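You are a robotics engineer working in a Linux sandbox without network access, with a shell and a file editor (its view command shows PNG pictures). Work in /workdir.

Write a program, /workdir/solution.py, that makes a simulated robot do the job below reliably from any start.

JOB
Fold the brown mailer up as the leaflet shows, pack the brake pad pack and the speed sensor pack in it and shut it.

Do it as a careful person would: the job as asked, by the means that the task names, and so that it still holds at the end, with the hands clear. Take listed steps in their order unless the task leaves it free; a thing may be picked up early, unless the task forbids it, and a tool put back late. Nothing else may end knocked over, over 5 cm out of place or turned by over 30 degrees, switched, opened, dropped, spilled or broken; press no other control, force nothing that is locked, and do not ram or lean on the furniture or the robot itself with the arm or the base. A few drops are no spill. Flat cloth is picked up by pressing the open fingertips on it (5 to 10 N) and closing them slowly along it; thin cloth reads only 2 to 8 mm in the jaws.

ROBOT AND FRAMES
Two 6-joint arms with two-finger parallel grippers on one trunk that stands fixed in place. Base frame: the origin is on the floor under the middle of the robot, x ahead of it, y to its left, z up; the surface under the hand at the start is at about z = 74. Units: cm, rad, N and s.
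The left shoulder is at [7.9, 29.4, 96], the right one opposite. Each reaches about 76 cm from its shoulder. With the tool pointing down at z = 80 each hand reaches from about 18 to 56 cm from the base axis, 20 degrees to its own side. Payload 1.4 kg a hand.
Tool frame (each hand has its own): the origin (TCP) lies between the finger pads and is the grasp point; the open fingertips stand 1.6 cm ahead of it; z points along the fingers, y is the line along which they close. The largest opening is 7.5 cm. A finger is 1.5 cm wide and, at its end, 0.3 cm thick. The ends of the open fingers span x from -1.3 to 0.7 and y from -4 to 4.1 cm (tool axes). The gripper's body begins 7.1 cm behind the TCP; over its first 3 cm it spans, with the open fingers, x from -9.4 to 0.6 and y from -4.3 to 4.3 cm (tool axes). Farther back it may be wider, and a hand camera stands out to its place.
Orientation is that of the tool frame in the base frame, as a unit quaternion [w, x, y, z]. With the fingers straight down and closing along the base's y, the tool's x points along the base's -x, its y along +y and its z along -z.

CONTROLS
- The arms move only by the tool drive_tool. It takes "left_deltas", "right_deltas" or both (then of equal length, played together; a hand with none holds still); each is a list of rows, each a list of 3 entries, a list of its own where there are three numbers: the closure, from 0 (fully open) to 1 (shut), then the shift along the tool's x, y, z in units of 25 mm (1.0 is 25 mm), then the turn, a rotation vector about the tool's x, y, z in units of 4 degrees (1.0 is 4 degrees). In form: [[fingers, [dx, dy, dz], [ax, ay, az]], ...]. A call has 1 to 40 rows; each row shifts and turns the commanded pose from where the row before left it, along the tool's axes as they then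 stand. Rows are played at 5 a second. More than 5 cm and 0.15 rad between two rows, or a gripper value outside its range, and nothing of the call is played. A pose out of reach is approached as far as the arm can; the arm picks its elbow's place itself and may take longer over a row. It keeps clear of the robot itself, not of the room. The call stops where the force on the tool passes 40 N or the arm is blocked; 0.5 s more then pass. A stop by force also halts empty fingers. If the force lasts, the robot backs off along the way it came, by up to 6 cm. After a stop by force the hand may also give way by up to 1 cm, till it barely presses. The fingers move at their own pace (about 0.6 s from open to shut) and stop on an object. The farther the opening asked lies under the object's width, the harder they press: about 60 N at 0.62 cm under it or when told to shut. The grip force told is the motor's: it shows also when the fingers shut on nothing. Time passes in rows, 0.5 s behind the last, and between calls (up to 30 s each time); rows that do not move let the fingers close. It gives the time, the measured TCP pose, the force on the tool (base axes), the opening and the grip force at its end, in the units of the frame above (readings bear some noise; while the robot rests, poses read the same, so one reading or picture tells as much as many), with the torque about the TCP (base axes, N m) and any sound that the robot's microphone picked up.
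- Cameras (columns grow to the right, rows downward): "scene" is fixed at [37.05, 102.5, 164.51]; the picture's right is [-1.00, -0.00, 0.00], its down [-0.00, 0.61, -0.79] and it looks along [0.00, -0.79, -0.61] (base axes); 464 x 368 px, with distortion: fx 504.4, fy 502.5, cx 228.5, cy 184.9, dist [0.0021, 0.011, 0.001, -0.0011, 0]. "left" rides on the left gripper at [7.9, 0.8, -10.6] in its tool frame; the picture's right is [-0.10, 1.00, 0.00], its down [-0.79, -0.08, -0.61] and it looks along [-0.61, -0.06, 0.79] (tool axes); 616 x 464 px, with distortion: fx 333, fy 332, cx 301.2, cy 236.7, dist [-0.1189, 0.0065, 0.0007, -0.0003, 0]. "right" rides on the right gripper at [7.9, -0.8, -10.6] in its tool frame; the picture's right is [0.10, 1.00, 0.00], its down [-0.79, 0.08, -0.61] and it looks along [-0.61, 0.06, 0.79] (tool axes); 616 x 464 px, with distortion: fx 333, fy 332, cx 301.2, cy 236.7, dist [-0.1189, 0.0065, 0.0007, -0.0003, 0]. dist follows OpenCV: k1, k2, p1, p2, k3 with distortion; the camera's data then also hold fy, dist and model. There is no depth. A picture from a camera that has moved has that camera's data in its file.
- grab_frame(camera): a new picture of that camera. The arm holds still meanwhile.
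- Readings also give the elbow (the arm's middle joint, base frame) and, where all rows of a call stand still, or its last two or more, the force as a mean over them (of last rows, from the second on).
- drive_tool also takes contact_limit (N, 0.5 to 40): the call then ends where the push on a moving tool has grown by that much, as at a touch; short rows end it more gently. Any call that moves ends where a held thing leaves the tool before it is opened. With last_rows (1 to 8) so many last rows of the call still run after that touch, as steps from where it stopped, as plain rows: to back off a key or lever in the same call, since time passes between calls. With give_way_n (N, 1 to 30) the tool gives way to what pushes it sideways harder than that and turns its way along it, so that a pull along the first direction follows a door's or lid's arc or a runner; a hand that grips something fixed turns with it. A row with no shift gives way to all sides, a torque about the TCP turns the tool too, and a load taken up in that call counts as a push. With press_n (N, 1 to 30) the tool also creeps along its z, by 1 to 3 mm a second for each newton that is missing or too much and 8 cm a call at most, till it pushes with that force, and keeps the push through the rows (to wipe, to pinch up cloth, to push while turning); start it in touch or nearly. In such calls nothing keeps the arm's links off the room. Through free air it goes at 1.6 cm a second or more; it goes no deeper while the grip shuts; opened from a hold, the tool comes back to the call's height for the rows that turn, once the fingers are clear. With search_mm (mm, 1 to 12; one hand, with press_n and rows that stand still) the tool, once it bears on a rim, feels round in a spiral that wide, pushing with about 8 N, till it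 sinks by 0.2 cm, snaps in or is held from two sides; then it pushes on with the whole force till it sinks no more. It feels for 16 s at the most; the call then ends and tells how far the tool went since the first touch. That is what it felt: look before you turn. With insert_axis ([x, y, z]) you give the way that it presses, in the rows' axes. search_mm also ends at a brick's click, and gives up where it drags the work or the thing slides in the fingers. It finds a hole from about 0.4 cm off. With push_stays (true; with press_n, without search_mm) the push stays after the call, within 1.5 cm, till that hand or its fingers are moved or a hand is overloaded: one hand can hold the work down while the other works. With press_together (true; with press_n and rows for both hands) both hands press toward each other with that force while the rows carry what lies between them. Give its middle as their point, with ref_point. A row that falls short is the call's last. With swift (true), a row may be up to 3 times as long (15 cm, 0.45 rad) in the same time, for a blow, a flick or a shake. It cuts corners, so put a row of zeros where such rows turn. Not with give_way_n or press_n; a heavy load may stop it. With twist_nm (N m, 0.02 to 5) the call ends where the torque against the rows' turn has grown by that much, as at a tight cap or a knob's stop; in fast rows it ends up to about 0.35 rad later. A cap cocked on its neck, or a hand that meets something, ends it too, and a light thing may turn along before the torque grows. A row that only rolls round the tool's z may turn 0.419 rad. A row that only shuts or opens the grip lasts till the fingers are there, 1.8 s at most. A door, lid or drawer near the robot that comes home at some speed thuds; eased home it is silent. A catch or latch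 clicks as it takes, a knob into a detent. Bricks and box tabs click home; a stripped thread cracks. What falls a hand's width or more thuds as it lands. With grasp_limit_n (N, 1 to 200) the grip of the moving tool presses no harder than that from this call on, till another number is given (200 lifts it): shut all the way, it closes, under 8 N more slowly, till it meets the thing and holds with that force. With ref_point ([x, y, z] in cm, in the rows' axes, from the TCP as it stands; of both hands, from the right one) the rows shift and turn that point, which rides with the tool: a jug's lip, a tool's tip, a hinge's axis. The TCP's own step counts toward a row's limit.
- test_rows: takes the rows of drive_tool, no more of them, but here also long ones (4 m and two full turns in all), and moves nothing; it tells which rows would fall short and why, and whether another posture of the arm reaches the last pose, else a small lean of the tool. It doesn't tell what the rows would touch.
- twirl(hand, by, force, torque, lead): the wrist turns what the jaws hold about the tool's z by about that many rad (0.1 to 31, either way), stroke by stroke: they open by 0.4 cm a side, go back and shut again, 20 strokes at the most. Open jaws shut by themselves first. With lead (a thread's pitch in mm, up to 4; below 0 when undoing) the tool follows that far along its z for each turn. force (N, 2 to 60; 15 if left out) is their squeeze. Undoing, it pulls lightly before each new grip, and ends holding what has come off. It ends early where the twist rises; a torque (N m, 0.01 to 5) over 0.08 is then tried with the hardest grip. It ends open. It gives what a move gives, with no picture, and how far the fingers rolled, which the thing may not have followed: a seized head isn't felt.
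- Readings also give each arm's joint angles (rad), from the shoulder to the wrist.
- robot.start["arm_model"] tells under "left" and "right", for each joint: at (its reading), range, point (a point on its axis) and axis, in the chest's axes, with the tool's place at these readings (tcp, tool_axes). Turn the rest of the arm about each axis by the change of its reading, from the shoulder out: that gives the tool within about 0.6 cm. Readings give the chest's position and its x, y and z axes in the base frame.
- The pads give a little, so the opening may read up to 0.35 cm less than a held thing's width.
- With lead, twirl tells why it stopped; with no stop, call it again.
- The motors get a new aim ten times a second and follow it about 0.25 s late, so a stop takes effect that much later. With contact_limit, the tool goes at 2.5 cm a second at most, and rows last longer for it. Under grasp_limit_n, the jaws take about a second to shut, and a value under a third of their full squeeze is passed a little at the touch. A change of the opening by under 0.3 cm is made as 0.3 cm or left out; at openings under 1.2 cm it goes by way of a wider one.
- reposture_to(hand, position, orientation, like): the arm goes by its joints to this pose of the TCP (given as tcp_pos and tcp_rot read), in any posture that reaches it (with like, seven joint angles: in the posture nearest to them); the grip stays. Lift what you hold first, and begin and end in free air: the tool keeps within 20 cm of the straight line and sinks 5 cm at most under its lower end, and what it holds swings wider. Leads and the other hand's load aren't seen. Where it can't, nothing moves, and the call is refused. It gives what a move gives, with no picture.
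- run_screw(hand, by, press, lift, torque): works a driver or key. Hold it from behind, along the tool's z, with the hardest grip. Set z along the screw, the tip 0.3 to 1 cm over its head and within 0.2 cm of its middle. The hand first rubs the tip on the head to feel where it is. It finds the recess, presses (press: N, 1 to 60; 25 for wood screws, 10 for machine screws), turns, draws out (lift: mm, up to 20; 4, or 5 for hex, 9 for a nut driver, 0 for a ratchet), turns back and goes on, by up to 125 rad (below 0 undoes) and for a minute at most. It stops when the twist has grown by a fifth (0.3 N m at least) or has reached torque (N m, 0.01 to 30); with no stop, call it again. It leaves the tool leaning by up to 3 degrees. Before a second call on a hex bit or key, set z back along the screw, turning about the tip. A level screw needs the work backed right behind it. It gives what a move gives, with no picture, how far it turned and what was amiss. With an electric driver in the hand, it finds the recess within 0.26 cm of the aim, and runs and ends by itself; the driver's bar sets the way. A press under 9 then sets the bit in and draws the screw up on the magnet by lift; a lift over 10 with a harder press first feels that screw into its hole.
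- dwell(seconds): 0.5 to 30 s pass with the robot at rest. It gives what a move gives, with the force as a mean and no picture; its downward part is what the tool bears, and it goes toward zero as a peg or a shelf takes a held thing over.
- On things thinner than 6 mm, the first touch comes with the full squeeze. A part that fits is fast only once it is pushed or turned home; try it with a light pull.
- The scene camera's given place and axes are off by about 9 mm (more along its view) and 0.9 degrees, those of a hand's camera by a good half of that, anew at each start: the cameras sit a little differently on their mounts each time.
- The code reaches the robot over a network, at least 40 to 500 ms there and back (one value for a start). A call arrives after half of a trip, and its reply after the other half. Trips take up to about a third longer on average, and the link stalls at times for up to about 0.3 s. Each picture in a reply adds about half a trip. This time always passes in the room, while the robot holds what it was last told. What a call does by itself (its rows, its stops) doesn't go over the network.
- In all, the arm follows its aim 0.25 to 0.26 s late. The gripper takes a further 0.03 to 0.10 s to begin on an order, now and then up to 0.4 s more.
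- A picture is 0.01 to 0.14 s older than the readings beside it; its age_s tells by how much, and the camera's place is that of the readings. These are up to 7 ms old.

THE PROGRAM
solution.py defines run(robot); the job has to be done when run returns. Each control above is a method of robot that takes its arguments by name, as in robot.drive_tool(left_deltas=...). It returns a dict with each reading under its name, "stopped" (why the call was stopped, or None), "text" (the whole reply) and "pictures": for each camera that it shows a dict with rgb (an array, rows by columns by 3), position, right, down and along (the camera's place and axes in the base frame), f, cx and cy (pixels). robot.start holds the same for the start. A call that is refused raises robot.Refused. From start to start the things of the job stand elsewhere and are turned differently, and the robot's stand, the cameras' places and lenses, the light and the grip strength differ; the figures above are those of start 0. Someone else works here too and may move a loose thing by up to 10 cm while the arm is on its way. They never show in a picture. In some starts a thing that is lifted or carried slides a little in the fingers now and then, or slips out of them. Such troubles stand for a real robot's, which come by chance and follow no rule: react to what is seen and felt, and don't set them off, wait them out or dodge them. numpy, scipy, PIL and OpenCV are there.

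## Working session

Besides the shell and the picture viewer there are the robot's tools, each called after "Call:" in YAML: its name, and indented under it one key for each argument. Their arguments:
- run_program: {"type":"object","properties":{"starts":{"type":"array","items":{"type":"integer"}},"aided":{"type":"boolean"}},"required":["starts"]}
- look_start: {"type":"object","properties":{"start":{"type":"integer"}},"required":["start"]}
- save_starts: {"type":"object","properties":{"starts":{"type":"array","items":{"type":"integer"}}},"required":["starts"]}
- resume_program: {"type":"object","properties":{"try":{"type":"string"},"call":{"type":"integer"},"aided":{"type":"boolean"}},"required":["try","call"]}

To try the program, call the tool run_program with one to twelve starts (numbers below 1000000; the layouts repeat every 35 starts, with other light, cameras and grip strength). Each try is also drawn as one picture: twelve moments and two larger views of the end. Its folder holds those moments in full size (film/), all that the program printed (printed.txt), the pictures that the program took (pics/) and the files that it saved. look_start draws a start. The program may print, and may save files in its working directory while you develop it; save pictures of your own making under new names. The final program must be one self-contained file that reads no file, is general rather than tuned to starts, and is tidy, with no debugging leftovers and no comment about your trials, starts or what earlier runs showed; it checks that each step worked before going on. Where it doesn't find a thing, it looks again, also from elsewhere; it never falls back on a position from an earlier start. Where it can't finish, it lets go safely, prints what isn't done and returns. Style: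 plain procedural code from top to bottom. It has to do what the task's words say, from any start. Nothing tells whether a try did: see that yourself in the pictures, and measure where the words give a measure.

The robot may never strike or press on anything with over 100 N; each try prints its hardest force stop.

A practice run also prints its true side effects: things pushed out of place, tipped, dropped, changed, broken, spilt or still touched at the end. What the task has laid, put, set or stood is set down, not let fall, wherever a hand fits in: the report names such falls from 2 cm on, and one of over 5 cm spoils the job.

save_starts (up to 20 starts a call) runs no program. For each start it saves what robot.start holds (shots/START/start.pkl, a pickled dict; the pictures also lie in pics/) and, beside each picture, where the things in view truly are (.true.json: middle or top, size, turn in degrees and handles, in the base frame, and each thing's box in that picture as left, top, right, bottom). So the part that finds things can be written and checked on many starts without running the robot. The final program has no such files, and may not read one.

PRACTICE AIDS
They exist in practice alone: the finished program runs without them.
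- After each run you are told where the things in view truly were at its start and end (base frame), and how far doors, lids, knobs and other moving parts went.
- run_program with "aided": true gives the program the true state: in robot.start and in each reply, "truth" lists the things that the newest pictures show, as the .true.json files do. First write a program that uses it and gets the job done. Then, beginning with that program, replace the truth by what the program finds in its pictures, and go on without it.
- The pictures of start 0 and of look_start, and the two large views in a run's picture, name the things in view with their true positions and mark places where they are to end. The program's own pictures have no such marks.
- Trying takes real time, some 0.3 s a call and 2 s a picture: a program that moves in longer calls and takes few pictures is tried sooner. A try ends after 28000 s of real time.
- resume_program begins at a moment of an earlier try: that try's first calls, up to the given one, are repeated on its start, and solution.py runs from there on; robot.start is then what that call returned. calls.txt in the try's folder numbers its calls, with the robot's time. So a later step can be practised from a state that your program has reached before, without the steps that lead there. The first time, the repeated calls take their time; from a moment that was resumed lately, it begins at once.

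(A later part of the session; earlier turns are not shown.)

```bash
cd /workdir; cat src/a_arm.py src/d_model.py src/e_plan.py
```

```text
import cv2
import numpy as np
from scipy.optimize import least_squares
from scipy.spatial.transform import Rotation

TABLE = 74.0
HANDS = ("left", "right")
SIDE = {"left": 1, "right": -1}
OTHER = {"left": "right", "right": "left"}
DOWN = np.diag([-1.0, 1.0, -1.0])
TIP = 1.6
JAW = 7.5
BACKLASH = np.array([3.2, 1.5, 0.5, 3.3, 3.3, 4.5]) * 1e-3
DRAG_UP = np.array([6.0, 23.0, 13.0, 22.0, 19.0, 19.0]) * 1e-3
DRAG_DOWN = np.array([6.0, 29.0, 20.0, 24.0, 20.0, 19.0]) * 1e-3
STIFFNESS = np.array([80.0, 80.0, 80.0, 10.0, 10.0, 10.0])
# An arm's errors: joint offsets, camera shift and turn, sag of four joints, shoulder shift and turn.
ERROR_MEAN = np.r_[np.zeros(12), 0.008, 0.009, 0.011, -0.005, 0, 0, 0, 0, -0.008, 0]
ERROR_SPREAD = np.r_[0.012, 0.02, 0.02, 0.035, 0.035, 0.04, [0.5] * 3, [0.008] * 3, [0.006] * 4, 0.6, 0.4, 0.25, [0.006] * 3]

S = {}


class Hitch(Exception):
    """A step could not be done this time."""


# ---------------------------------------------------------------- geometry

def turn(axis, degrees):
    return Rotation.from_euler(axis, degrees, degrees=True).as_matrix()


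def spin(vector):
    return cv2.Rodrigues(np.asarray(vector, float))[0]


def unspin(R):
    return Rotation.from_matrix(R).as_rotvec()


def unit(v):
    v = np.asarray(v, float)
    return v / np.linalg.norm(v)


def frame(z, x):
    z = unit(z)
    x = unit(np.asarray(x, float) - z * np.dot(x, z))
    return np.c_[x, np.cross(z, x), z]


def wrap(degrees):
    return (degrees + 180.0) % 360.0 - 180.0


# ---------------------------------------------------------------- the arms

def about(axis, angle):
    """The turn about one of the three axes, for any number of angles."""
    R = np.zeros(np.shape(angle) + (3, 3))
    a, b = (axis + 1) % 3, (axis + 2) % 3
    R[..., axis, axis] = 1
    R[..., a, a] = R[..., b, b] = np.cos(angle)
    R[..., b, a] = np.sin(angle)
    R[..., a, b] = -R[..., b, a]
    return R


def links(hand, q):
    """The shoulder, the elbow, the forearm's end and the wrist, for any number of postures."""
    slopes = np.stack([0 * q[..., 0] + np.pi / 2, q[..., 1], q[..., 1] + q[..., 2] - 0.2402, q[..., 1:4].sum(-1)])
    lengths = np.array([2, 26.4, 25.22, 7.4]).reshape((4,) + (1,) * (q.ndim - 1))
    out, up = np.cumsum(lengths * np.sin(slopes), 0), np.cumsum(lengths * np.cos(slopes), 0)
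    return np.stack([6 + out * np.cos(q[..., 0]), 30 * SIDE[hand] + out * np.sin(q[..., 0]), 96 + up], -1)


def forward(hand, q):
    """The TCP's pose at the given joint angles, as the robot reckons it."""
    R = about(2, q[..., 0]) @ about(1, q[..., 1:4].sum(-1) - np.pi) @ about(0, q[..., 4]) @ about(2, q[..., 5]) @ DOWN
    return links(hand, q)[3] + 16.63 * R[..., 2] + 4.4 * R[..., 0], R


def inverse(hand, p, R):
    """The joint angles for poses, and the room that is left to the nearest limit (below 0: out of reach)."""
    w = p - 16.63 * R[..., 2] - 4.4 * R[..., 0] - [6, 30 * SIDE[hand], 96]
    yaw = np.arctan2(w[..., 1], w[..., 0])
    M = about(2, -yaw) @ R @ DOWN
    pitch, roll = np.arctan2(M[..., 0, 2], M[..., 2, 2]), np.arctan2(M[..., 1, 0], M[..., 1, 1])
    lean = -np.arcsin(np.clip(M[..., 1, 2], -1, 1))
    out, up = np.hypot(w[..., 0], w[..., 1]) - 2 + 7.4 * np.sin(pitch), w[..., 2] + 7.4 * np.cos(pitch)
    span = np.hypot(out, up)
    bend = np.arccos(np.clip((span ** 2 - 26.4 ** 2 - 25.22 ** 2) / (2 * 26.4 * 25.22), -1, 1))
    shoulder = np.arctan2(out, up) - np.arctan2(25.22 * np.sin(bend), 26.4 + 25.22 * np.cos(bend))
    elbow = bend + 0.2402
    q = np.stack([yaw, shoulder, elbow, pitch - shoulder - elbow + np.pi, lean, roll], -1)
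    return q, np.min([(51.62 - span) / 10, 1.536 - abs(q[..., 3]), 1.536 - abs(lean), 2.06 - abs(roll), 3.05 - elbow], 0)


def deflection(q, errors):
    """How far the links stand from what the motors read: offsets, and sag under their own weight."""
    pitch = q[1] + q[2] + q[3] - np.pi
    wrist = -np.sin(pitch) * (7.4 + 5.6 * np.cos(q[4]))
    elbow = wrist + 50.4 * np.sin(q[1] + q[2] - 0.2402)
    shoulder = elbow + 92.4 * np.sin(q[1])
    load = np.array([shoulder / 100, elbow / 50, wrist / 10, np.sin(q[4]) * np.cos(pitch)])
    return errors[:6] + np.r_[0, errors[12:16] * load, 0]


def true_pose(hand, q, lag=0.0, errors=None):
    errors = S[hand]["errors"] if errors is None else errors
    p, R = forward(hand, q + deflection(q, errors) - BACKLASH * lag)
    foot, lean = np.array([6, 30 * SIDE[hand], 92.0]), spin(errors[19:22])
    return foot + lean @ (p - foot) + errors[16:19], lean @ R


def joints_for(hand, p, R):
    """The motor angles that truly bring the TCP to a pose, and the room left to the limits."""
    errors = S[hand]["errors"]
    foot, lean = np.array([6, 30 * SIDE[hand], 92.0]), spin(errors[19:22])
    q, room = inverse(hand, foot + lean.T @ (p - errors[16:19] - foot), lean.T @ R)
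    q = q - deflection(q - deflection(q, errors), errors)
    return q, min(room, 1.536 - abs(q[3]), 1.536 - abs(q[4]), 2.06 - abs(q[5]))


def jacobian(hand, q):
    p, R = forward(hand, q)
    moved = [forward(hand, q + 1e-5 * e) for e in np.eye(6)]
    return np.array([np.r_[a - p, unspin(B @ R.T)] for a, B in moved]).T / 1e-5


def effort(hand, q, force):
    """How far the motors have to aim beyond q for the fingertips to push with a force."""
    if not np.any(force):
        return np.zeros(6)
    moment = np.cross(TIP * forward(hand, q)[1][:, 2], force[:3]) + 100 * force[3:]
    return jacobian(hand, q).T @ np.r_[force[:3], moment] / 100 / STIFFNESS


def listen(reply):
    S["clicks"] += str(reply.get("heard")).count("click")
    return reply


def take_readings(reply):
    S["reply"] = listen(reply)
    for hand in HANDS:
        arm, j, side = S[hand], reply[hand + "_joint angles"], SIDE[hand]
        arm["q"] = np.array([-side * j[0], j[1], j[3], j[4], side * (j[5] - np.pi / 2), side * j[6]])
        arm["opening"], arm["squeeze"] = reply[hand + "_opening"], reply[hand + "_finger_force"]
        arm.setdefault("aim", arm["q"].copy())
        arm.setdefault("asked", arm["opening"])
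        pull = arm["aim"] - arm["q"] - effort(hand, arm["q"], arm["force"])
        arm["lag"] = np.clip(pull / np.where(pull > 0, DRAG_UP, DRAG_DOWN), -1, 1)


def set_up(robot):
    S.clear()
    S.update(robot=robot, box=np.array([200.0, 0, 0]), home=np.array([43.0, 0, -90]), folds=dict(FLAT), packs={}, clicks=0, fixed={}, attempt=0,
             inside=np.full(GRID.shape[:2], 99.0), apart=np.full(GRID.shape[:2], 99.0),
             spread=np.diag(np.r_[np.zeros(FOLDS.stop), ERROR_SPREAD, ERROR_SPREAD] ** 2))
    for hand in HANDS:
        S[hand] = {"errors": ERROR_MEAN.copy(), "force": np.zeros(6), "load": 0.0, "whites": [], "outmost": 2.0}
    take_readings(robot.start)


def pose_of(hand):
    """Where the fingertips truly are, and the tool's axes."""
    p, R = true_pose(hand, S[hand]["q"], S[hand]["lag"])
    return p + TIP * R[:, 2], R


def play(aims):
    """Plays, for each hand named, a list of (motor aim, opening). Says whether all of it was played."""
    count = max(len(steps) for steps in aims.values())
    steps = {hand: [(S[hand]["aim"], None)] + list(s) + [s[-1]] * (count - len(s)) for hand, s in aims.items()}
    rows, ends = {hand: [] for hand in aims}, {hand: [] for hand in aims}
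    for k in range(count):
        parts = 1
        for hand, s in steps.items():
            (p0, R0), (p1, R1) = forward(hand, s[k][0]), forward(hand, s[k + 1][0])
            parts = max(parts, int(max(np.linalg.norm(p1 - p0) / 4.6, np.linalg.norm(unspin(R0.T @ R1)) / 0.14)) + 1)
        for hand, s in steps.items():
            between, closure = np.linspace(s[k][0], s[k + 1][0], parts + 1), float(np.clip(1 - s[k + 1][1] / JAW, 0, 1))
            for q0, q1 in zip(between[:-1], between[1:]):
                (p0, R0), (p1, R1) = forward(hand, q0), forward(hand, q1)
                rows[hand].append([closure, (R0.T @ (p1 - p0) / 2.5).tolist(), (np.degrees(unspin(R0.T @ R1)) / 4).tolist()])
                ends[hand].append((q1, s[k + 1][1]))
    total = len(next(iter(rows.values())))
    for first in range(0, total, 40):
        last = min(first + 40, total) - 1
        reply = S["robot"].drive_tool(**{hand + "_deltas": rows[hand][first:last + 1] for hand in rows})
        for hand in rows:
            S[hand]["aim"], S[hand]["asked"] = ends[hand][last]
        take_readings(reply)
        dev_reply(reply)
        if reply["stopped"] or "out of reach" in reply["text"]:
            idle = {hand: [(q, S[hand]["asked"]) for q in np.linspace(S[hand]["q"], S[hand]["aim"], 6)[1:]]
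                    for hand in HANDS if hand not in rows and S[hand]["force"].any()}
            S["harmless"] = any(why in (reply["stopped"] or "") for why in ("left the tool", "blocked"))
            for hand in HANDS if reply["stopped"] else rows:
                S[hand].update(aim=S[hand]["q"].copy(), force=S[hand]["force"] * (S["harmless"] and hand in idle))
            if S["harmless"] and idle:
                play(idle)
            return False
    return True


def within_limits(q):
    return np.clip(q, [-2.5, -1.5, 0.27, -1.53, -1.53, -2.05], [2.5, 2.05, 3.04, 1.53, 1.53, 2.05])


def against_friction(hand, route):
    """For a route of (posture, opening, force), motor aims that lead each joint by its friction and its load."""
    arm = S[hand]
    lag, before, aims = arm["lag"], arm["q"], []
    for q, opening, force in route:
        lag = np.clip(lag + (q - before) / 0.003, -1, 1)
        before, arm["force"] = q, force
        lead = lag * (np.where(lag > 0, DRAG_UP, DRAG_DOWN) + BACKLASH) + effort(hand, q, force)
        aims.append((within_limits(q + lead), opening))
    return aims


def stop(tip, R=np.eye(3), opening=0.0, force=(0, 0, 0), step=1.5, exact=0.0, **more):
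    """A point on a hand's way: step is its pace there in cm a row, exact how near it has to come."""
    return dict(tip=np.asarray(tip, float), R=R, opening=opening, force=np.r_[force, 0, 0, 0.0][:6], step=step, exact=exact, **more)


def route_through(hand, way):
    route, last = [], stop(*pose_of(hand), opening=S[hand]["asked"], force=S[hand]["force"])
    for goal in way:
        swing = unspin(last["R"].T @ goal["R"])
        rows = max(np.linalg.norm(goal["tip"] - last["tip"]) / goal["step"], np.linalg.norm(swing) / min(0.13, 0.1 * goal["step"]),
                   np.linalg.norm(goal["force"] - last["force"]) / 3, abs(goal["opening"] - last["opening"]) / goal["step"] / 1.5)
        rows = goal.get("rows", int(rows) + 1)
        for t in np.arange(1, rows + 1) / rows:
            tip, opening, force = [last[key] + (goal[key] - last[key]) * t for key in ("tip", "opening", "force")]
            R = last["R"] @ spin(swing * t)
            q, room = joints_for(hand, tip - TIP * R[:, 2], R)
            if room < -0.1:
                raise Hitch("a pose is out of the %s arm's reach" % hand)
            route.append((q, opening, force))
        last = goal
    return route


def move(hand, way):
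    """Takes the fingertips along a way of stops. Says whether nothing stopped them."""
    first = 0
    for k, goal in enumerate(way):
        if goal["exact"] or goal.get("pause") or S.get('verbose',0)>1 or k == len(way) - 1:
            for _ in range(3):
                aims = against_friction(hand, route_through(hand, way[first:k + 1]))
                if play({hand: aims + aims[-1:] * int(goal.get("pause", 0) / 0.2)}):
                    break
                first += int(np.argmin([np.linalg.norm(pose_of(hand)[0] - s["tip"]) for s in way[first:k + 1]]))
                if not S["harmless"] or np.linalg.norm(pose_of(hand)[0] - way[first]["tip"]) > 3:
                    return False
            if goal["exact"]:
                settle(hand, goal)
            dev_stop(hand, goal)
            if np.linalg.norm(pose_of(hand)[0] - goal["tip"]) > goal.get("near", 99):
                return False
            first = k + 1
    return True


def settle(hand, goal, tries=4):
    """Corrects each joint by what it still misses."""
    arm = S[hand]
    wanted = joints_for(hand, goal["tip"] - TIP * goal["R"][:, 2], goal["R"])[0]
    for _ in range(tries):
        if not goal["exact"] < np.linalg.norm(pose_of(hand)[0] - goal["tip"]) < goal.get("mend", 1.2):
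            break
        miss = wanted - (arm["q"] - BACKLASH * arm["lag"])
        drag = np.where(miss > 0, DRAG_UP, -DRAG_DOWN)
        rest = arm["q"] + effort(hand, arm["q"], arm["force"])
        aim = np.where((arm["aim"] - rest) / drag > 0.4, arm["aim"] + miss, rest + miss + 0.8 * drag)
        aim = np.where(np.abs(miss) > [0.0012, 0.0015, 0.0015, 0.003, 0.004, 0.01], aim, arm["aim"])
        if not play({hand: [(within_limits(aim), arm["asked"])]}):
            break


def jaws(hand, opening, rows=2):
    play({hand: [(S[hand]["aim"], opening)] * rows})


def wait(seconds):
    take_readings(S["robot"].dwell(seconds=seconds))


# ---------------------------------------------------------------- the mailer

def panel_table():
    """Each panel's parent, a point on its crease, the way it points from there, and its corners, all lying flat."""
    def both(half):
        return half + [(-x, y) for x, y in half[::-1]]

    table = {"base": (None, (0, 5.65), (0, -1), both([(9.32, -5.65), (9.32, 5.65)])),
             "front": ("base", (0, -5.65), (0, -1), both([(9, -11.37), (9, -5.65)])),
             "back": ("base", (0, 5.65), (0, 1), both([(9, 5.65), (9, 11.45)])),
             "lid": ("back", (0, 11.45), (0, 1), both([(8.2, 11.45), (8.2, 22.43)])),
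             "tuck": ("lid", (0, 22.43), (0, 1), both([(7.75, 22.43), (7.75, 25.2), (7.4, 26.4), (6.6, 27.25), (5.6, 27.5)]))}
    ear = [(9, 5.98), (14.1, 5.98), (14.1, 9.65), (11.6, 11.05), (9, 11.2)]
    for side, mark in ((1, "+"), (-1, "-")):
        for name, parent, corners in (
                ("front ear", "front", [(x, -y) for x, y in ear]),
                ("back ear", "back", ear),
                ("wing", "lid", [(8.2, 11.7), (9.2, 11.9), (10.2, 12.55), (11.3, 13.7), (13, 16.2), (13, 20.05), (8.2, 21.7)]),
                ("outer", "base", [(9.32, -5.8), (15.12, -5.8), (15.12, 5.8), (9.32, 5.8)]),
                ("top", "outer" + mark, [(15.12, -5.42), (15.8, -5.42), (15.8, 5.42), (15.12, 5.42)]),
                ("inner", "top" + mark, [(15.8, -5.42), (21.3, -5.1), (21.3, 5.1), (15.8, 5.42)])):
            table[name + mark] = (parent, (side * corners[0][0], 0), (side, 0), [(side * x, y) for x, y in corners])
    panels = {}
    for name, (parent, crease, outward, corners) in table.items():
        corners = np.array(corners, float)
        sides = np.roll(corners, -1, 0) - corners
        normals = sides[:, ::-1] * [1, -1] / np.linalg.norm(sides, axis=1)[:, None]
        normals *= np.sign(((corners - corners.mean(0)) * normals).sum(1))[:, None]
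        panels[name] = {"parent": parent, "crease": np.r_[crease, MID], "axis": np.cross(np.r_[outward, 0.0], [0, 0, 1.0]),
                        "corners": corners, "normals": normals, "limits": (corners * normals).sum(1)}
< truncated lines 323-355 >
...s"]).max(-1), 0)
        yield name, np.hypot(beside, local[..., 2] - MID) - MID


# ---------------------------------------------------------------- the table, as a map with one cell a centimetre

GRID = np.stack(np.meshgrid(np.arange(-20, 105.0), np.arange(-90, 91.0), TABLE, indexing="ij"), -1)[:, :, 0]


def cell(points):
    cells = np.clip(np.round(np.asarray(points)[..., :2] - GRID[0, 0, :2]), 0, np.array(GRID.shape[:2]) - 1).astype(int)
    return cells[..., 0], cells[..., 1]


def gap_to_things(points):
    """How far points are from the things that are no part of the job; these are low or lean away."""
    return S["apart"][cell(points)] + 0.45 * (points[..., 2] - TABLE)


def distance_out(mask):
    """How far each cell is outside a region; below 0 within it."""
    mask = mask.astype(np.uint8)
    return np.clip(cv2.distanceTransform(1 - mask, cv2.DIST_L2, 5) - cv2.distanceTransform(mask, cv2.DIST_L2, 5), -99, 99)


def largest(mask):
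    _, labels, stats, _ = cv2.connectedComponentsWithStats(mask.astype(np.uint8))
    return labels == 1 + stats[1:, 4].argmax() if mask.any() else mask > 0


def hull_of(mask):
    hull = np.zeros(mask.shape, np.uint8)
    if mask.any():
        cv2.fillConvexPoly(hull, cv2.convexHull(np.argwhere(mask)[:, ::-1].astype(np.int32)), 1)
    return hull > 0


def opened(mask, size):
    return cv2.morphologyEx(mask.astype(np.uint8), cv2.MORPH_OPEN, np.ones((size, size))) > 0


def grown(mask, size):
    return cv2.dilate(mask.astype(np.uint8), np.ones((size, size))) > 0


# ---------------------------------------------------------------- the arms' bulk, as balls (x, y, z, radius)

def finger_balls():
    balls = []
    for depth, thick, back in ((0.2, 0.35, 0.7), (0.9, 0.5, 1.4), (1.7, 0.65, 2.2), (2.6, 0.9, 3.0), (3.6, 1.25, 4.0),
                               (4.8, 1.7, 5.2), (6.0, 2.3, 7.2), (7.2, 2.9, 9.4)):
        for x in np.linspace(0.65 - thick / 2, thick / 2 - back, min(int((back + 0.65) / 0.9) + 1, 4)):
            balls.append([x, thick / 2, TIP - depth, thick / 2])
    return np.array(balls)


FINGER = finger_balls()
BODY = np.array([[x, y, -8.1, 1.7] for x in (-8, -5.6, -3.2, -0.8) for y in (-3.2, 0, 3.2)]
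                + [[-4.4, 0, -11, 3.1], [-4.4, 0, -14, 3.1], [8.8, 0, -11.8, 2.3], [5.5, 0, -13, 1.2], [2, 0, -13, 1.2]])
# The balls that make up each finger, the hand, its camera, the wrist, the forearm and the upper arm.
LIMBS = [np.arange(len(FINGER)), len(FINGER) + np.arange(len(FINGER))] + [
    2 * len(FINGER) + np.array(limb) for limb in (range(14), (14, 15, 16), (17, 18, 22), range(22, 28), (19, 20, 21))]


def arm_balls(hand, q, opening):
    """The balls of an arm, in the base frame, for any number of postures; the fingers' come first."""
    p, R = forward(hand, q)
    fingers = FINGER + [0, opening / 2, 0, 0]
    own = np.r_[fingers, fingers * [1, -1, 1, 1], BODY]
    centres = p[..., None, :] + own[:, :3] @ np.swapaxes(R, -1, -2)
    shoulder, elbow, knuckle, wrist = links(hand, q)
    hinge = about(2, q[..., 0])[..., 1]
    crook = elbow + 0.24 * np.cross(knuckle - elbow, hinge)
    chain = [wrist, wrist + 0.7 * np.cross(wrist - knuckle, hinge), elbow, (elbow + shoulder) / 2, 0.75 * elbow + 0.25 * shoulder]
    chain += [knuckle + (crook - knuckle) * t for t in (0, 0.2, 0.4, 0.6, 0.8, 1)]
    return np.concatenate([centres, np.stack(chain, -2)], -2), np.r_[own[:, 3], [3.7] * len(chain)]


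# ---------------------------------------------------------------- choosing how the hands stand

UP = np.array([0.0, 0.0, 1.0])
FINGERS = 2 * len(FINGER)
TIPS = np.r_[np.tile(FINGER[:, 2] > -0.5, 2), np.zeros(len(BODY) + 11, bool)]
HULL = np.array([[0, 3.3, -0.4, 3.5], [0, -3.3, -0.4, 3.5], [-4.3, 0, -7.3, 8.5], [8.7, 0, -12.1, 3.5]])
SWAYING = ("lid", "tuck", "wing+", "wing-")
COARSE = np.r_[np.tile((FINGER[:, 2] > 1.2) | (FINGER[:, 2] < -2.5), 2), np.ones(len(BODY) + 11, bool)]


def to_room(point):
    origin, B = box_frame(S["box"])
    return origin + B @ np.asarray(point, float)


def to_mailer(points, box=None):
    origin, B = box_frame(S["box"] if box is None else box)
    return (points - origin) @ B


def pokes(toward, spread, tilts, best, step=30):
    """Tool axes that point down and, tilted, toward a heading or beside it, at any roll; with what each costs."""
    options = []
    for tilt in tilts:
        for aside in spread if tilt else [0]:
            R = turn("z", np.degrees(np.arctan2(toward[1], toward[0])) + aside) @ turn("y", -tilt) @ DOWN
            options += [(R @ turn("z", roll), abs(tilt - best) / 150 + abs(aside) / 300) for roll in range(0, 360, step)]
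    return options


def straddles(across, pitches, best=0.0):
    """Tool axes whose fingers close along a line, pitched about it; with what each costs."""
    across = unit(across)
    z = unit(across * across[2] - UP)
    return [(spin(across * np.radians(pitch)) @ frame(z, flip * np.cross(across, z)), abs(pitch - best) / 150)
            for pitch in pitches for flip in (1, -1)]


def clearance(centres, radii, at):
    """How clear an arm's balls are, at a stop, of the card, the table and the packs: 1 is ample, 0 touches.

    The fingertips may touch the panels that the stop names under touch, the whole fingers those under grip.
    """
    local, folds = to_mailer(centres, at.get("box")), dict(S["folds"], **at.get("folds", {}))
    finger = np.arange(len(radii)) < FINGERS
    ample, gap = np.where(finger, 0.5, 1.3), np.full(local.shape[:-1], 99.0)
    for name, near in gaps_to_card(local, folds):
        if name in at.get("clasp", ()):
            continue
        if name in at.get("grip", ()):
            near = near + 99 * finger
        elif name in at.get("touch", ()):
            near = near + 99 * TIPS + 0.4 * finger
        elif name in SWAYING:
            near = near - at.get("sway", 0.1) * np.maximum(local[..., 2] - 3, 0)
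        gap = np.minimum(gap, near)
    gap = np.min([gap, np.where(TIPS, 99, centres[..., 2] - TABLE), gap_to_things(centres)], 0)
    for name, pack in S["packs"].items():
        if name not in at.get("grip", ()):
            near = (centres - pack["at"]) @ turn("z", pack["yaw"]) - [0, 0, pack["size"][2] / 2]
            gap = np.minimum(gap, np.linalg.norm(np.maximum(np.abs(near) - pack["size"] / 2, 0), axis=-1) - 0.5)
    return ((gap - radii) / ample).min(-1)


def gap_to_body(hand, q):
    """How far the hull that the robot keeps round a hand is from its chest and shoulders."""
    p, R = forward(hand, q)
    centres = np.abs(p[..., None, :] + HULL[:, :3] @ np.swapaxes(R, -1, -2))
    chest = np.linalg.norm(np.maximum(centres - [14.6, 40, 85.3], 0), axis=-1)
    shoulder = np.linalg.norm(np.maximum(np.abs(centres - [6.8, 30, 92]) - [0, 0, 5], 0), axis=-1) - 3.7
    return (np.minimum(chest, shoulder) - HULL[:, 3]).min(-1)


def gap_between(a, a_radii, b, b_radii):
    a, b = a[..., COARSE, :], b[..., COARSE, :]
    squares = (a ** 2).sum(-1)[..., :, None] + (b ** 2).sum(-1)[..., None, :] - 2 * a @ np.swapaxes(b, -1, -2)
    return (np.sqrt(np.maximum(squares, 0)) - a_radii[COARSE, None] - b_radii[COARSE]).min((-1, -2))


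def rate(hand, way, options, keep):
    """The best of the options (axes, cost, shift) for a hand to go a way: (score, axes, shift, balls at each stop)."""
    axes, costs = np.array([o[0] for o in options]), np.array([o[1] for o in options])
    shifts = np.array([o[2] if len(o) > 2 else np.zeros(3) for o in options])
    costs = costs + 0.25 * (S["attempt"] > 0) * np.random.default_rng(S["attempt"]).random(len(costs))
    postures, score = [], np.ones(len(options))
    for s in way:
        origin, B = box_frame(s.get("box", S["box"]))
        R = B @ s["R"] @ axes
        q, room = inverse(hand, origin + (s["tip"] + shifts @ s["R"].T) @ B.T - TIP * R[..., 2], R)
        postures.append(q)
        room = np.minimum(room, S[hand]["outmost"] + 0.15 - SIDE[hand] * q[:, 0])
        score = np.min([score, (room - 0.03) / 0.15, (gap_to_body(hand, q) - 0.8 - np.linalg.norm(s["force"]) / 8) / 2.5], 0)
    alive, balls = np.nonzero(score > 0)[0], []
    if not len(alive):
        return []
    for s, q in zip(way, postures):
        balls.append(arm_balls(hand, q[alive], s["opening"]))
        score[alive] = np.minimum(score[alive], clearance(*balls[-1], s))
    centres = np.stack([b[0] for b in balls], 1).astype(np.float32)
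    order = [k for k in np.argsort(costs[alive] - score[alive])[:keep] if score[alive[k]] > 0]
    return [dict(score=score[alive[k]], cost=costs[alive[k]], axes=axes[alive[k]], shift=shifts[alive[k]], balls=centres[k],
                 radii=balls[0][1]) for k in order]


def grips(inward, pitches, best=0.0):
    """Tool axes, in a flat panel's frame, that take it by its faces; with what each costs."""
    z = np.r_[inward, 0.0]
    return [(turn("z", p) @ frame(z, flip * np.cross(UP, z)), abs(p - best) / 150) for p in pitches for flip in (1, -1)]


def shifted(options, shifts):
    """Each of the options at each of some shifts (x, y, z, cost)."""
    return [(R, cost + shift[3], np.array(shift[:3], float)) for R, cost in options for shift in shifts]


def holding_way(way):
    return [stop([0, 0, 0.3], force=-20 * UP, folds=s.get("folds", {}), touch=s.get("under", ("base", "outer+", "outer-"))) for s in way]


def holds(spots, tilts=(0, 15, 28, 40, 50)):
    """Ways to press a closed hand on any of some spots (x, y, z, cost)."""
    return shifted([(R, np.arccos(-R[2, 2]) / 4) for R, _ in pokes([1, 0], range(0, 360, 30), tilts, 0)[::2]], spots)


def standing(hand):
    """An arm where it is, in the form of a rated option."""
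    centres, radii = arm_balls(hand, S[hand]["q"] + deflection(S[hand]["q"], S[hand]["errors"]), S[hand]["opening"])
    return dict(score=1.0, cost=0.0, balls=centres[None], radii=radii)


def best_plan(way, options, other_way=None, other_options=None, hands=HANDS):
    """Which hand goes a way and how, and how the other goes its own (without one, it stays where it is); or None."""
    best, plan = -9.0, None
    for hand in hands:
        firsts = rate(hand, way, options, 40)
        seconds = rate(OTHER[hand], other_way, other_options, 250) if firsts and other_way else [standing(OTHER[hand])]
        count = min(len(way), len(other_way or way))
        for first in firsts if seconds else []:
            if first["score"] - first["cost"] <= best:
                break
            apart = gap_between(first["balls"][:count], first["radii"], np.array([s["balls"][:count] for s in seconds]), first["radii"]).min(1)
            score = np.minimum(np.minimum([s["score"] for s in seconds], (apart - 2.5) / 3.5), first["score"])
            total = np.where(score > 0, score - first["cost"] - [s["cost"] for s in seconds], -9)
            if total.max() > best:
                k = total.argmax()
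                best, plan = total[k], dict(first, hand=hand, score=score[k], other=dict(seconds[k], hand=OTHER[hand]))
    return plan


def choose(way, options, other_way=None, other_options=None, hands=HANDS):
    """The best plan; where there is none, a place at which there would be one becomes the box's home."""
    plan = best_plan(way, options, other_way, other_options, hands)
    if plan:
        dev_plan(plan)
        return plan
    shifts = (np.array(list(np.ndindex(3, 5, 3))) - [1, 2, 1]) * [2, 3, 8]
    for home in S["home"] + shifts[np.argsort(np.linalg.norm(shifts * [1.2, 1, 0.3], axis=1))]:
        if S["inside"][cell(home)] >= min(8, S["inside"][cell(S["home"])]):
            there = [stops and [dict(s, box=home) for s in stops] for stops in (way, other_way)]
            plan = best_plan(there[0], options, there[1], other_options, hands)
            if plan and plan["score"] > 0.25:
                S["home"] = home
                break
    raise Hitch("the hands find no room for this")


def in_room(plan, way):
    """A way in the mailer's frame, as the chosen hand goes it."""
    stops = []
    for s in way:
        origin, B = box_frame(s.get("box", S["box"]))
        stops.append(dict(s, tip=origin + B @ (s["tip"] + s["R"] @ plan["shift"]), R=B @ s["R"] @ plan["axes"], force=(s["force"].reshape(2, 3) @ B.T).ravel()))
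    return stops


def travel(hand, goal):
    """Goes to a stop through free air, by the joints, over or round whatever is in the way."""
    arm, other = S[hand], S[OTHER[hand]]
    start, end = arm["q"], within_limits(joints_for(hand, goal["tip"] - TIP * goal["R"][:, 2], goal["R"])[0])
    obstacle = arm_balls(OTHER[hand], other["q"], other["opening"])
    opening, outmost = max(arm["asked"], goal["opening"]), max(SIDE[hand] * start[0], SIDE[hand] * end[0], min(0.45, arm["outmost"]))
    chance, best, t = np.random.default_rng(0), (-99.0, None), np.linspace(0, 1, 12)[:, None]
    for attempt in range(80):
        lift = np.array([0, -0.12 * min(attempt, 3 + attempt % 3), 0, 0, 0, 0])
        vias = [within_limits(q + lift + chance.normal(0, [0.3, 0.15, 0.15, 0.2, 0.2, 0.3]) * (attempt > 5)) for q in (start, end)]
        for via in vias:
            via[0] = SIDE[hand] * min(SIDE[hand] * via[0], outmost)
        corners = [start] + vias + [end]
        path = np.concatenate([a + (b - a) * t for a, b in zip(corners[:-1], corners[1:])])
        centres, radii = arm_balls(hand, path + deflection(start, arm["errors"]), opening)
        clear = np.min([clearance(centres, radii + arm["load"] * TIPS, {}) / 2.5,
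                        gap_between(centres, radii, *obstacle) / 5, gap_to_body(hand, path) / 2.5], 0)
        tips = forward(hand, path)[0]
        needed = np.minimum(min(clear[0], 1) + np.linalg.norm(tips - tips[0], axis=1) / 8 - 0.15,
                            min(clear[-1], 1) + np.linalg.norm(tips - tips[-1], axis=1) / 8 - 0.15)
        margin = (clear - np.minimum(needed, 1)).min()
        if margin > best[0]:
            best = margin, corners
        if margin >= 0:
            break
    dev_travel(hand, attempt, best[0])
    route = []
    for a, b in zip(best[1][:-1], best[1][1:]):
        rows = int(np.ceil(max(np.linalg.norm(forward(hand, a)[0] - forward(hand, b)[0]) / 3.5, np.abs(a - b).max() / 0.125)))
        route += [(a + (b - a) * k / rows, arm["asked"], np.zeros(6)) for k in range(1, rows + 1)]
    route.append((end, goal["opening"], np.zeros(6)))
    if not play({hand: against_friction(hand, route)}):
        gone = int(np.argmin([np.abs(q - arm["q"]).max() for q, _, _ in route]))
        play({hand: against_friction(hand, route[:gone][::-1] + [(start, *route[0][1:])])})
        raise Hitch("the %s arm was stopped on its way" % hand)
    # In free air, what the joints miss tells how far the motors' aim has strayed from where it is thought to be.
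    miss = end - arm["q"] + BACKLASH * arm["lag"]
    dev_miss(hand, goal, miss)
    arm["aim"] = arm["aim"] - np.clip(0.8 * miss - 0.5 * np.clip(miss, -0.012, 0.012), -0.06, 0.06) * (not arm["load"])
    if goal["exact"]:
        settle(hand, goal)
```

```bash
cd /workdir; sed -n 30,75p src/d_model.py; cat src/g_hands.py src/j_place.py
```

```text
        normals *= np.sign(((corners - corners.mean(0)) * normals).sum(1))[:, None]
        panels[name] = {"parent": parent, "crease": np.r_[crease, MID], "axis": np.cross(np.r_[outward, 0.0], [0, 0, 1.0]),
                        "corners": corners, "normals": normals, "limits": (corners * normals).sum(1)}
    return panels


MID = 0.15
PANELS = panel_table()
FLAT = {name: 0.0 for name in PANELS}


def box_frame(box):
    """The mailer's origin and axes from its x, y, heading and, where it is lifted, its height."""
    return np.array([box[0], box[1], TABLE + sum(box[3:])]), turn("z", box[2])


def folded(folds):
    """For each panel, the turn and shift that take it from lying flat to where it is, in the mailer's frame."""
    places = {None: (np.eye(3), np.zeros(3))}
    for name, panel in PANELS.items():
        R, t = places[panel["parent"]]
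        own = spin(panel["axis"] * np.radians(folds[name]))
        places[name] = (R @ own, t + R @ (panel["crease"] - own @ panel["crease"]))
    return places


def on_panel(name, point, folds):
    R, t = folded(folds)[name]
    return R @ np.asarray(point, float) + t


def gaps_to_card(points, folds):
    """For each panel, its name and how far points, in the mailer's frame, are from it."""
    for name, (R, t) in list(folded(folds).items())[1:]:
        local = (points - t) @ R
        beside = np.maximum((local[..., :2] @ PANELS[name]["normals"].T - PANELS[name]["limits"]).max(-1), 0)
        yield name, np.hypot(beside, local[..., 2] - MID) - MID


# ---------------------------------------------------------------- the table, as a map with one cell a centimetre

GRID = np.stack(np.meshgrid(np.arange(-20, 105.0), np.arange(-90, 91.0), TABLE, indexing="ij"), -1)[:, :, 0]


def cell(points):
    cells = np.clip(np.round(np.asarray(points)[..., :2] - GRID[0, 0, :2]), 0, np.array(GRID.shape[:2]) - 1).astype(int)


# ---------------------------------------------------------------- what every step needs

ALL = tuple(PANELS)
MARK = {1: "+", -1: "-"}


def posture_stop(hand, q):
    """The stop of an open hand at a posture that is given for the left arm, and mirrored for the right."""
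    p, R = true_pose(hand, np.array(q) * [SIDE[hand], 1, 1, 1, SIDE[hand], SIDE[hand]])
    return stop(p + TIP * R[:, 2], R, JAW)


def withdraw(hands=HANDS):
    """Takes hands to where they are out of the way and their cameras see the mailer."""
    for hand in hands:
        swing = min(0.45 + np.clip(SIDE[hand] * S["box"][1], -25, 0) / 45, S[hand]["outmost"])
        rest = posture_stop(hand, [swing, 0.36, 1.85, 1.29, -1.03, 1.1])
        if np.linalg.norm(pose_of(hand)[0] - rest["tip"]) > 4:
            travel(hand, rest)


def free_hands():
    return [hand for hand in HANDS if np.linalg.norm(S[hand]["force"]) < 3]


def observe(worked=None, stir=1.0):
    """Brings the belief up to date with a picture from each hand that bears no load. Says whether they fit."""
    return track([look(hand) for hand in free_hands()], worked, stir)


def views_round(count):
    """Views of the mailer from postures that differ as much as they can."""
    views = []
    for hand in HANDS:
        withdraw([OTHER[hand]])
        options = [(R, 0, -15 * R[:, 2]) for R, _ in pokes([1, 0], range(0, 360, 30), (0, 25, 50), 0)]
        way, taken = [stop([0, 2, 4], opening=JAW)], [S[hand]["q"]]
        plans, other = rate(hand, way, options, 999), standing(OTHER[hand])
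        goals = [in_room(plan, way)[0] for plan in plans
                 if plan["score"] > 0.9 and gap_between(plan["balls"], plan["radii"], other["balls"], plan["radii"])[0] > 6]
        postures = np.array([inverse(hand, goal["tip"], goal["R"])[0] for goal in goals])
        for _ in range(count if goals else 0):
            k = np.linalg.norm((postures[:, None] - taken) * [2, 2, 2, 1, 1, 0.4], axis=2).min(1).argmax()
            taken.append(postures[k])
            travel(hand, goals[k])
            views.append(look(hand))
    withdraw()
    return views


def go(plan, way):
    if not move(plan["hand"], in_room(plan, way)):
        raise Hitch("the %s hand was held up" % plan["hand"])


def approach(plan, first):
    """The chosen hand comes to a stop and makes sure from there where the mailer is."""
    travel(plan["hand"], in_room(plan, [first])[0])
    before = S["box"].copy()
    if not observe(stir=0.5) or np.abs((S["box"] - before) * [1, 1, 0.3]).max() > 2.5:
        raise Hitch("the mailer is not where it was")


def follow(plan, way):
    approach(plan, way[0])
    go(plan, way[1:])


def press(plan, force):
    """Sets a closed hand on its spot and keeps it pressing there."""
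    follow(plan, [stop([0, 0, 4]), stop([0, 0, 1.1], exact=0.25), stop([0, 0, 0.3], step=0.3), stop([0, 0, 0.3], force=-force * UP)])


def let_go(hand, opening=0.0):
    """Takes the load off a hand, opens it if asked, and draws it back along its fingers or upward."""
    tip, R = pose_of(hand)
    move(hand, [stop(tip, R, S[hand]["asked"])])
    if opening:
        jaws(hand, opening, 3)
    away = -R[:, 2] if opening else unit(UP - R[:, 2])
    for back in (6.5, 4, 2):
        if joints_for(hand, tip + back * away - TIP * R[:, 2], R)[1] > 0:
            return move(hand, [stop(tip + back * away, R, S[hand]["asked"], step=2)])


def hands_off():
    """Sets down what is carried, and lets go of everything."""
    S.pop("hold", None)
    for hand in sorted(HANDS, key=lambda hand: np.linalg.norm(S[hand]["force"])):
        tip, R = pose_of(hand)
        if S[hand]["load"] and S[hand]["squeeze"] > 8:
            for height in np.arange(tip[2] - 1, TABLE, -1):
                lower = stop([*tip[:2], height], R, S[hand]["asked"], step=0.5, near=1.2)
                if joints_for(hand, lower["tip"] - TIP * R[:, 2], R)[1] < 0 or not move(hand, [lower]):
                    break
        S[hand]["load"] = 0.0
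        if tip[2] < TABLE + 22:
            let_go(hand, np.clip(S[hand]["asked"] + 1.4, 3, JAW))


def take_stock(worked):
    """Looks at what a step has done, if need be from other sides."""
    withdraw(free_hands())
    if not observe(worked):
        hands_off()
        anywhere = {name: range(0, 121, 8) for name in ALL[1:] if name not in S["fixed"]}
        if not track(views_round(3), {**worked, **anywhere}, 2.0):
            raise Hitch("the mailer is not to be seen")


def achieve(what, done, step, worked=None, tries=4):
    """Repeats a step until the pictures show that it is done; worked names the creases that it bends."""
    for attempt in range(tries):
        if done():
            return
        try:
            S["attempt"] = attempt
            step()
        except Hitch as hitch:
            print("%s: %s" % (what, hitch))
            hands_off()
        take_stock(worked or {})
        dev_step(what)
    if not done():
        raise Hitch("could not " + what)


def riding(name, point, folds, **more):
    """A stop that rides on a panel."""
    R, t = folded(dict(S["folds"], **folds))[name]
    return stop(R @ np.asarray(point, float) + t, R, folds=folds, **more)


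# ---------------------------------------------------------------- where the mailer is folded

def corners_of(box, folds):
    R, t = placed(box, folds)
    return np.concatenate([np.c_[panel["corners"], 0 * panel["limits"]] @ R[k].T + t[k] for k, panel in enumerate(PANELS.values())])


def cleared(box):
    """A pose of the mailer, shifted as far as it takes to keep it off other things."""
    for _ in range(12):
        corners = corners_of(box, S["folds"])
        gaps = gap_to_things(corners)
        if gaps.min() > 1.5:
            break
        box = box + np.r_[unit(box[:2] - corners[gaps.argmin(), :2]), 0]
    return box


def change_to(goal):
    return np.r_[goal[:2] - S["box"][:2], wrap(goal[2] - S["box"][2])]


def near_to(goal, slack):
    return np.linalg.norm(change_to(goal) * [1, 1, 0.35]) < slack


def passage(change, count, pivot=(0, 0, 0)):
    """The mailer's poses on its way through a change of place and heading, turning about a point of its own."""
    def swing(heading):
        return np.r_[(turn("z", heading) @ pivot)[:2], 0]

    start = S["box"]
    first, last = start + swing(start[2]), start + change + swing(start[2] + change[2])
    poses = [first + (last - first) * t for t in np.linspace(0, 1, count)]
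    return [start] + [cleared(pose - swing(pose[2])) for pose in poses[1:]]


def walls_can_rise(box):
    """Whether the hands have room to raise the first walls of the blank at a pose."""
    kept = S["box"], S["packs"]
    S["box"], S["packs"] = box, {}
    plans = plan_walls()
    S["box"], S["packs"] = kept
    return bool(plans) and min(plan["score"] for plan in plans) > 0.55


MIDDLE = np.array([0, 6.0, 0])


def choose_places():
    """Picks the pose for the blank's first folds and the place for all the rest, and notes the room that these need."""
    places = GRID[(GRID[..., 0] > 37) & (GRID[..., 0] < 52) & (np.abs(GRID[..., 1]) < 25)][:, :2]
    inside, apart = S["inside"][cell(places)], S["apart"][cell(places)]
    cost = np.abs(places[:, 0] - 41.5) / 2 + places[:, 1] ** 2 / 25 + np.maximum(12 - inside, 0) ** 2 / 6 + np.maximum(17 - apart, 0) / 2
    S["home"], trials = np.r_[places[cost.argmin()], 0.6 * places[cost.argmin(), 1] - 90], []
    for (x, y), room in zip(places, inside):
        for side in (1, -1) if x % 2 == y % 2 == 0 else ():
            box = np.array([x, y, 90 + 58 * side + 1.15 * y])
            crowded = max(2.5 - gap_to_things(corners_of(box, FLAT)).min(), 0) + max(15 - room, 0)
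            effort = np.abs(change_to(box) * [0.05, 0.05, 0.02]).sum() + np.linalg.norm(box[:2] - S["home"][:2]) / 5
            trials.append((crowded + effort + max(-side * y, 0) / 3, *box))
    for _, *box in sorted(trials)[:40:2]:
        if walls_can_rise(np.array(box)):
            middles = [pose[:2] + (turn("z", pose[2]) @ MIDDLE)[:2] for pose in passage(change_to(np.array(box)), 9, MIDDLE)]
            S["needed"] = middles[2:] + [S["home"][:2] + [0, y] for y in (-3, 3)]
            return np.array(box)
    raise Hitch("could not find room to fold the mailer")


SPOTS = np.array([(x * side, y, 0) for x, y in ((18, 0), (12, 0), (11, 8), (11, -8), (5, -8), (4, 3), (9, 17), (4, 24), (3, 14)) for side in (1, -1)], float)


def plan_drag(poses):
    """Where two fingertips press on the blank to take it through some poses; or None."""
    places = np.array([origin + SPOTS @ B.T for origin, B in map(box_frame, poses)])
    borne, options = S["inside"][cell(places)].min(0) > 2.5, []
    across = places[..., 1].mean(0) - places[:, borne, 1].mean()
    for hand in HANDS:
        options.append(holds([(*spot, abs(SIDE[hand] * y - 13) / 40) for spot, y in zip(SPOTS[borne], across[borne]) if SIDE[hand] * y > 4], (0, 15, 28)))
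    way = [stop([0, 0, 0.3], force=-7 * UP, box=pose, touch=ALL) for pose in poses]
    plan = all(options) and best_plan(way, options[0], way, options[1], hands=["left"])
    return plan if plan and plan["score"] > 0.2 else None


def drag_blank(goal):
    """Two fingertips press on the blank and slide it toward a pose, as far as they can in one stroke."""
    change = change_to(goal)
    shares = [(shift, min(turning, 75 / max(abs(change[2]), 1))) for shift in (1, 0.6, 0.3, 0) for turning in (1, 0.6, 0.3, 0.15, 0)]
    for shift, turning in sorted(shares, key=lambda s: np.abs(change * [1 - s[0], 1 - s[0], 0.3 - 0.3 * s[1]]).sum())[:-1]:
        poses = passage(change * [shift, shift, turning], 6, MIDDLE)
        plan = plan_drag(poses)
        if plan:
            break
    else:
        raise Hitch("the hands cannot both reach the blank")
    dev_plan(plan)
    plans, aims = (plan, plan["other"]), {}
    for plan in plans:
        approach(plan, stop([0, 0, 5]))
    for plan in plans:
        go(plan, [stop([0, 0, 1.2]), stop([0, 0, 0.3], step=0.3), stop([0, 0, 0.3], force=-7 * UP)])
    rows = int(np.abs(change * [shift, shift, 0.3 * turning]).sum() / 5) + 2
    for plan in plans:
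        way = in_room(plan, [stop([0, 0, 0.3], box=pose, rows=rows) for pose in poses])
        for before, after in zip(way[:-1], way[1:]):
            step = after["tip"] - before["tip"]
            after["force"] = np.r_[4.2 * step / (np.linalg.norm(step) + 0.2) - 7 * UP, 0, 0, 0]
        aims[plan["hand"]] = against_friction(plan["hand"], route_through(plan["hand"], way[1:]))
    play(aims)
    S["box"] = poses[-1]
    for hand in HANDS:
        let_go(hand)
```

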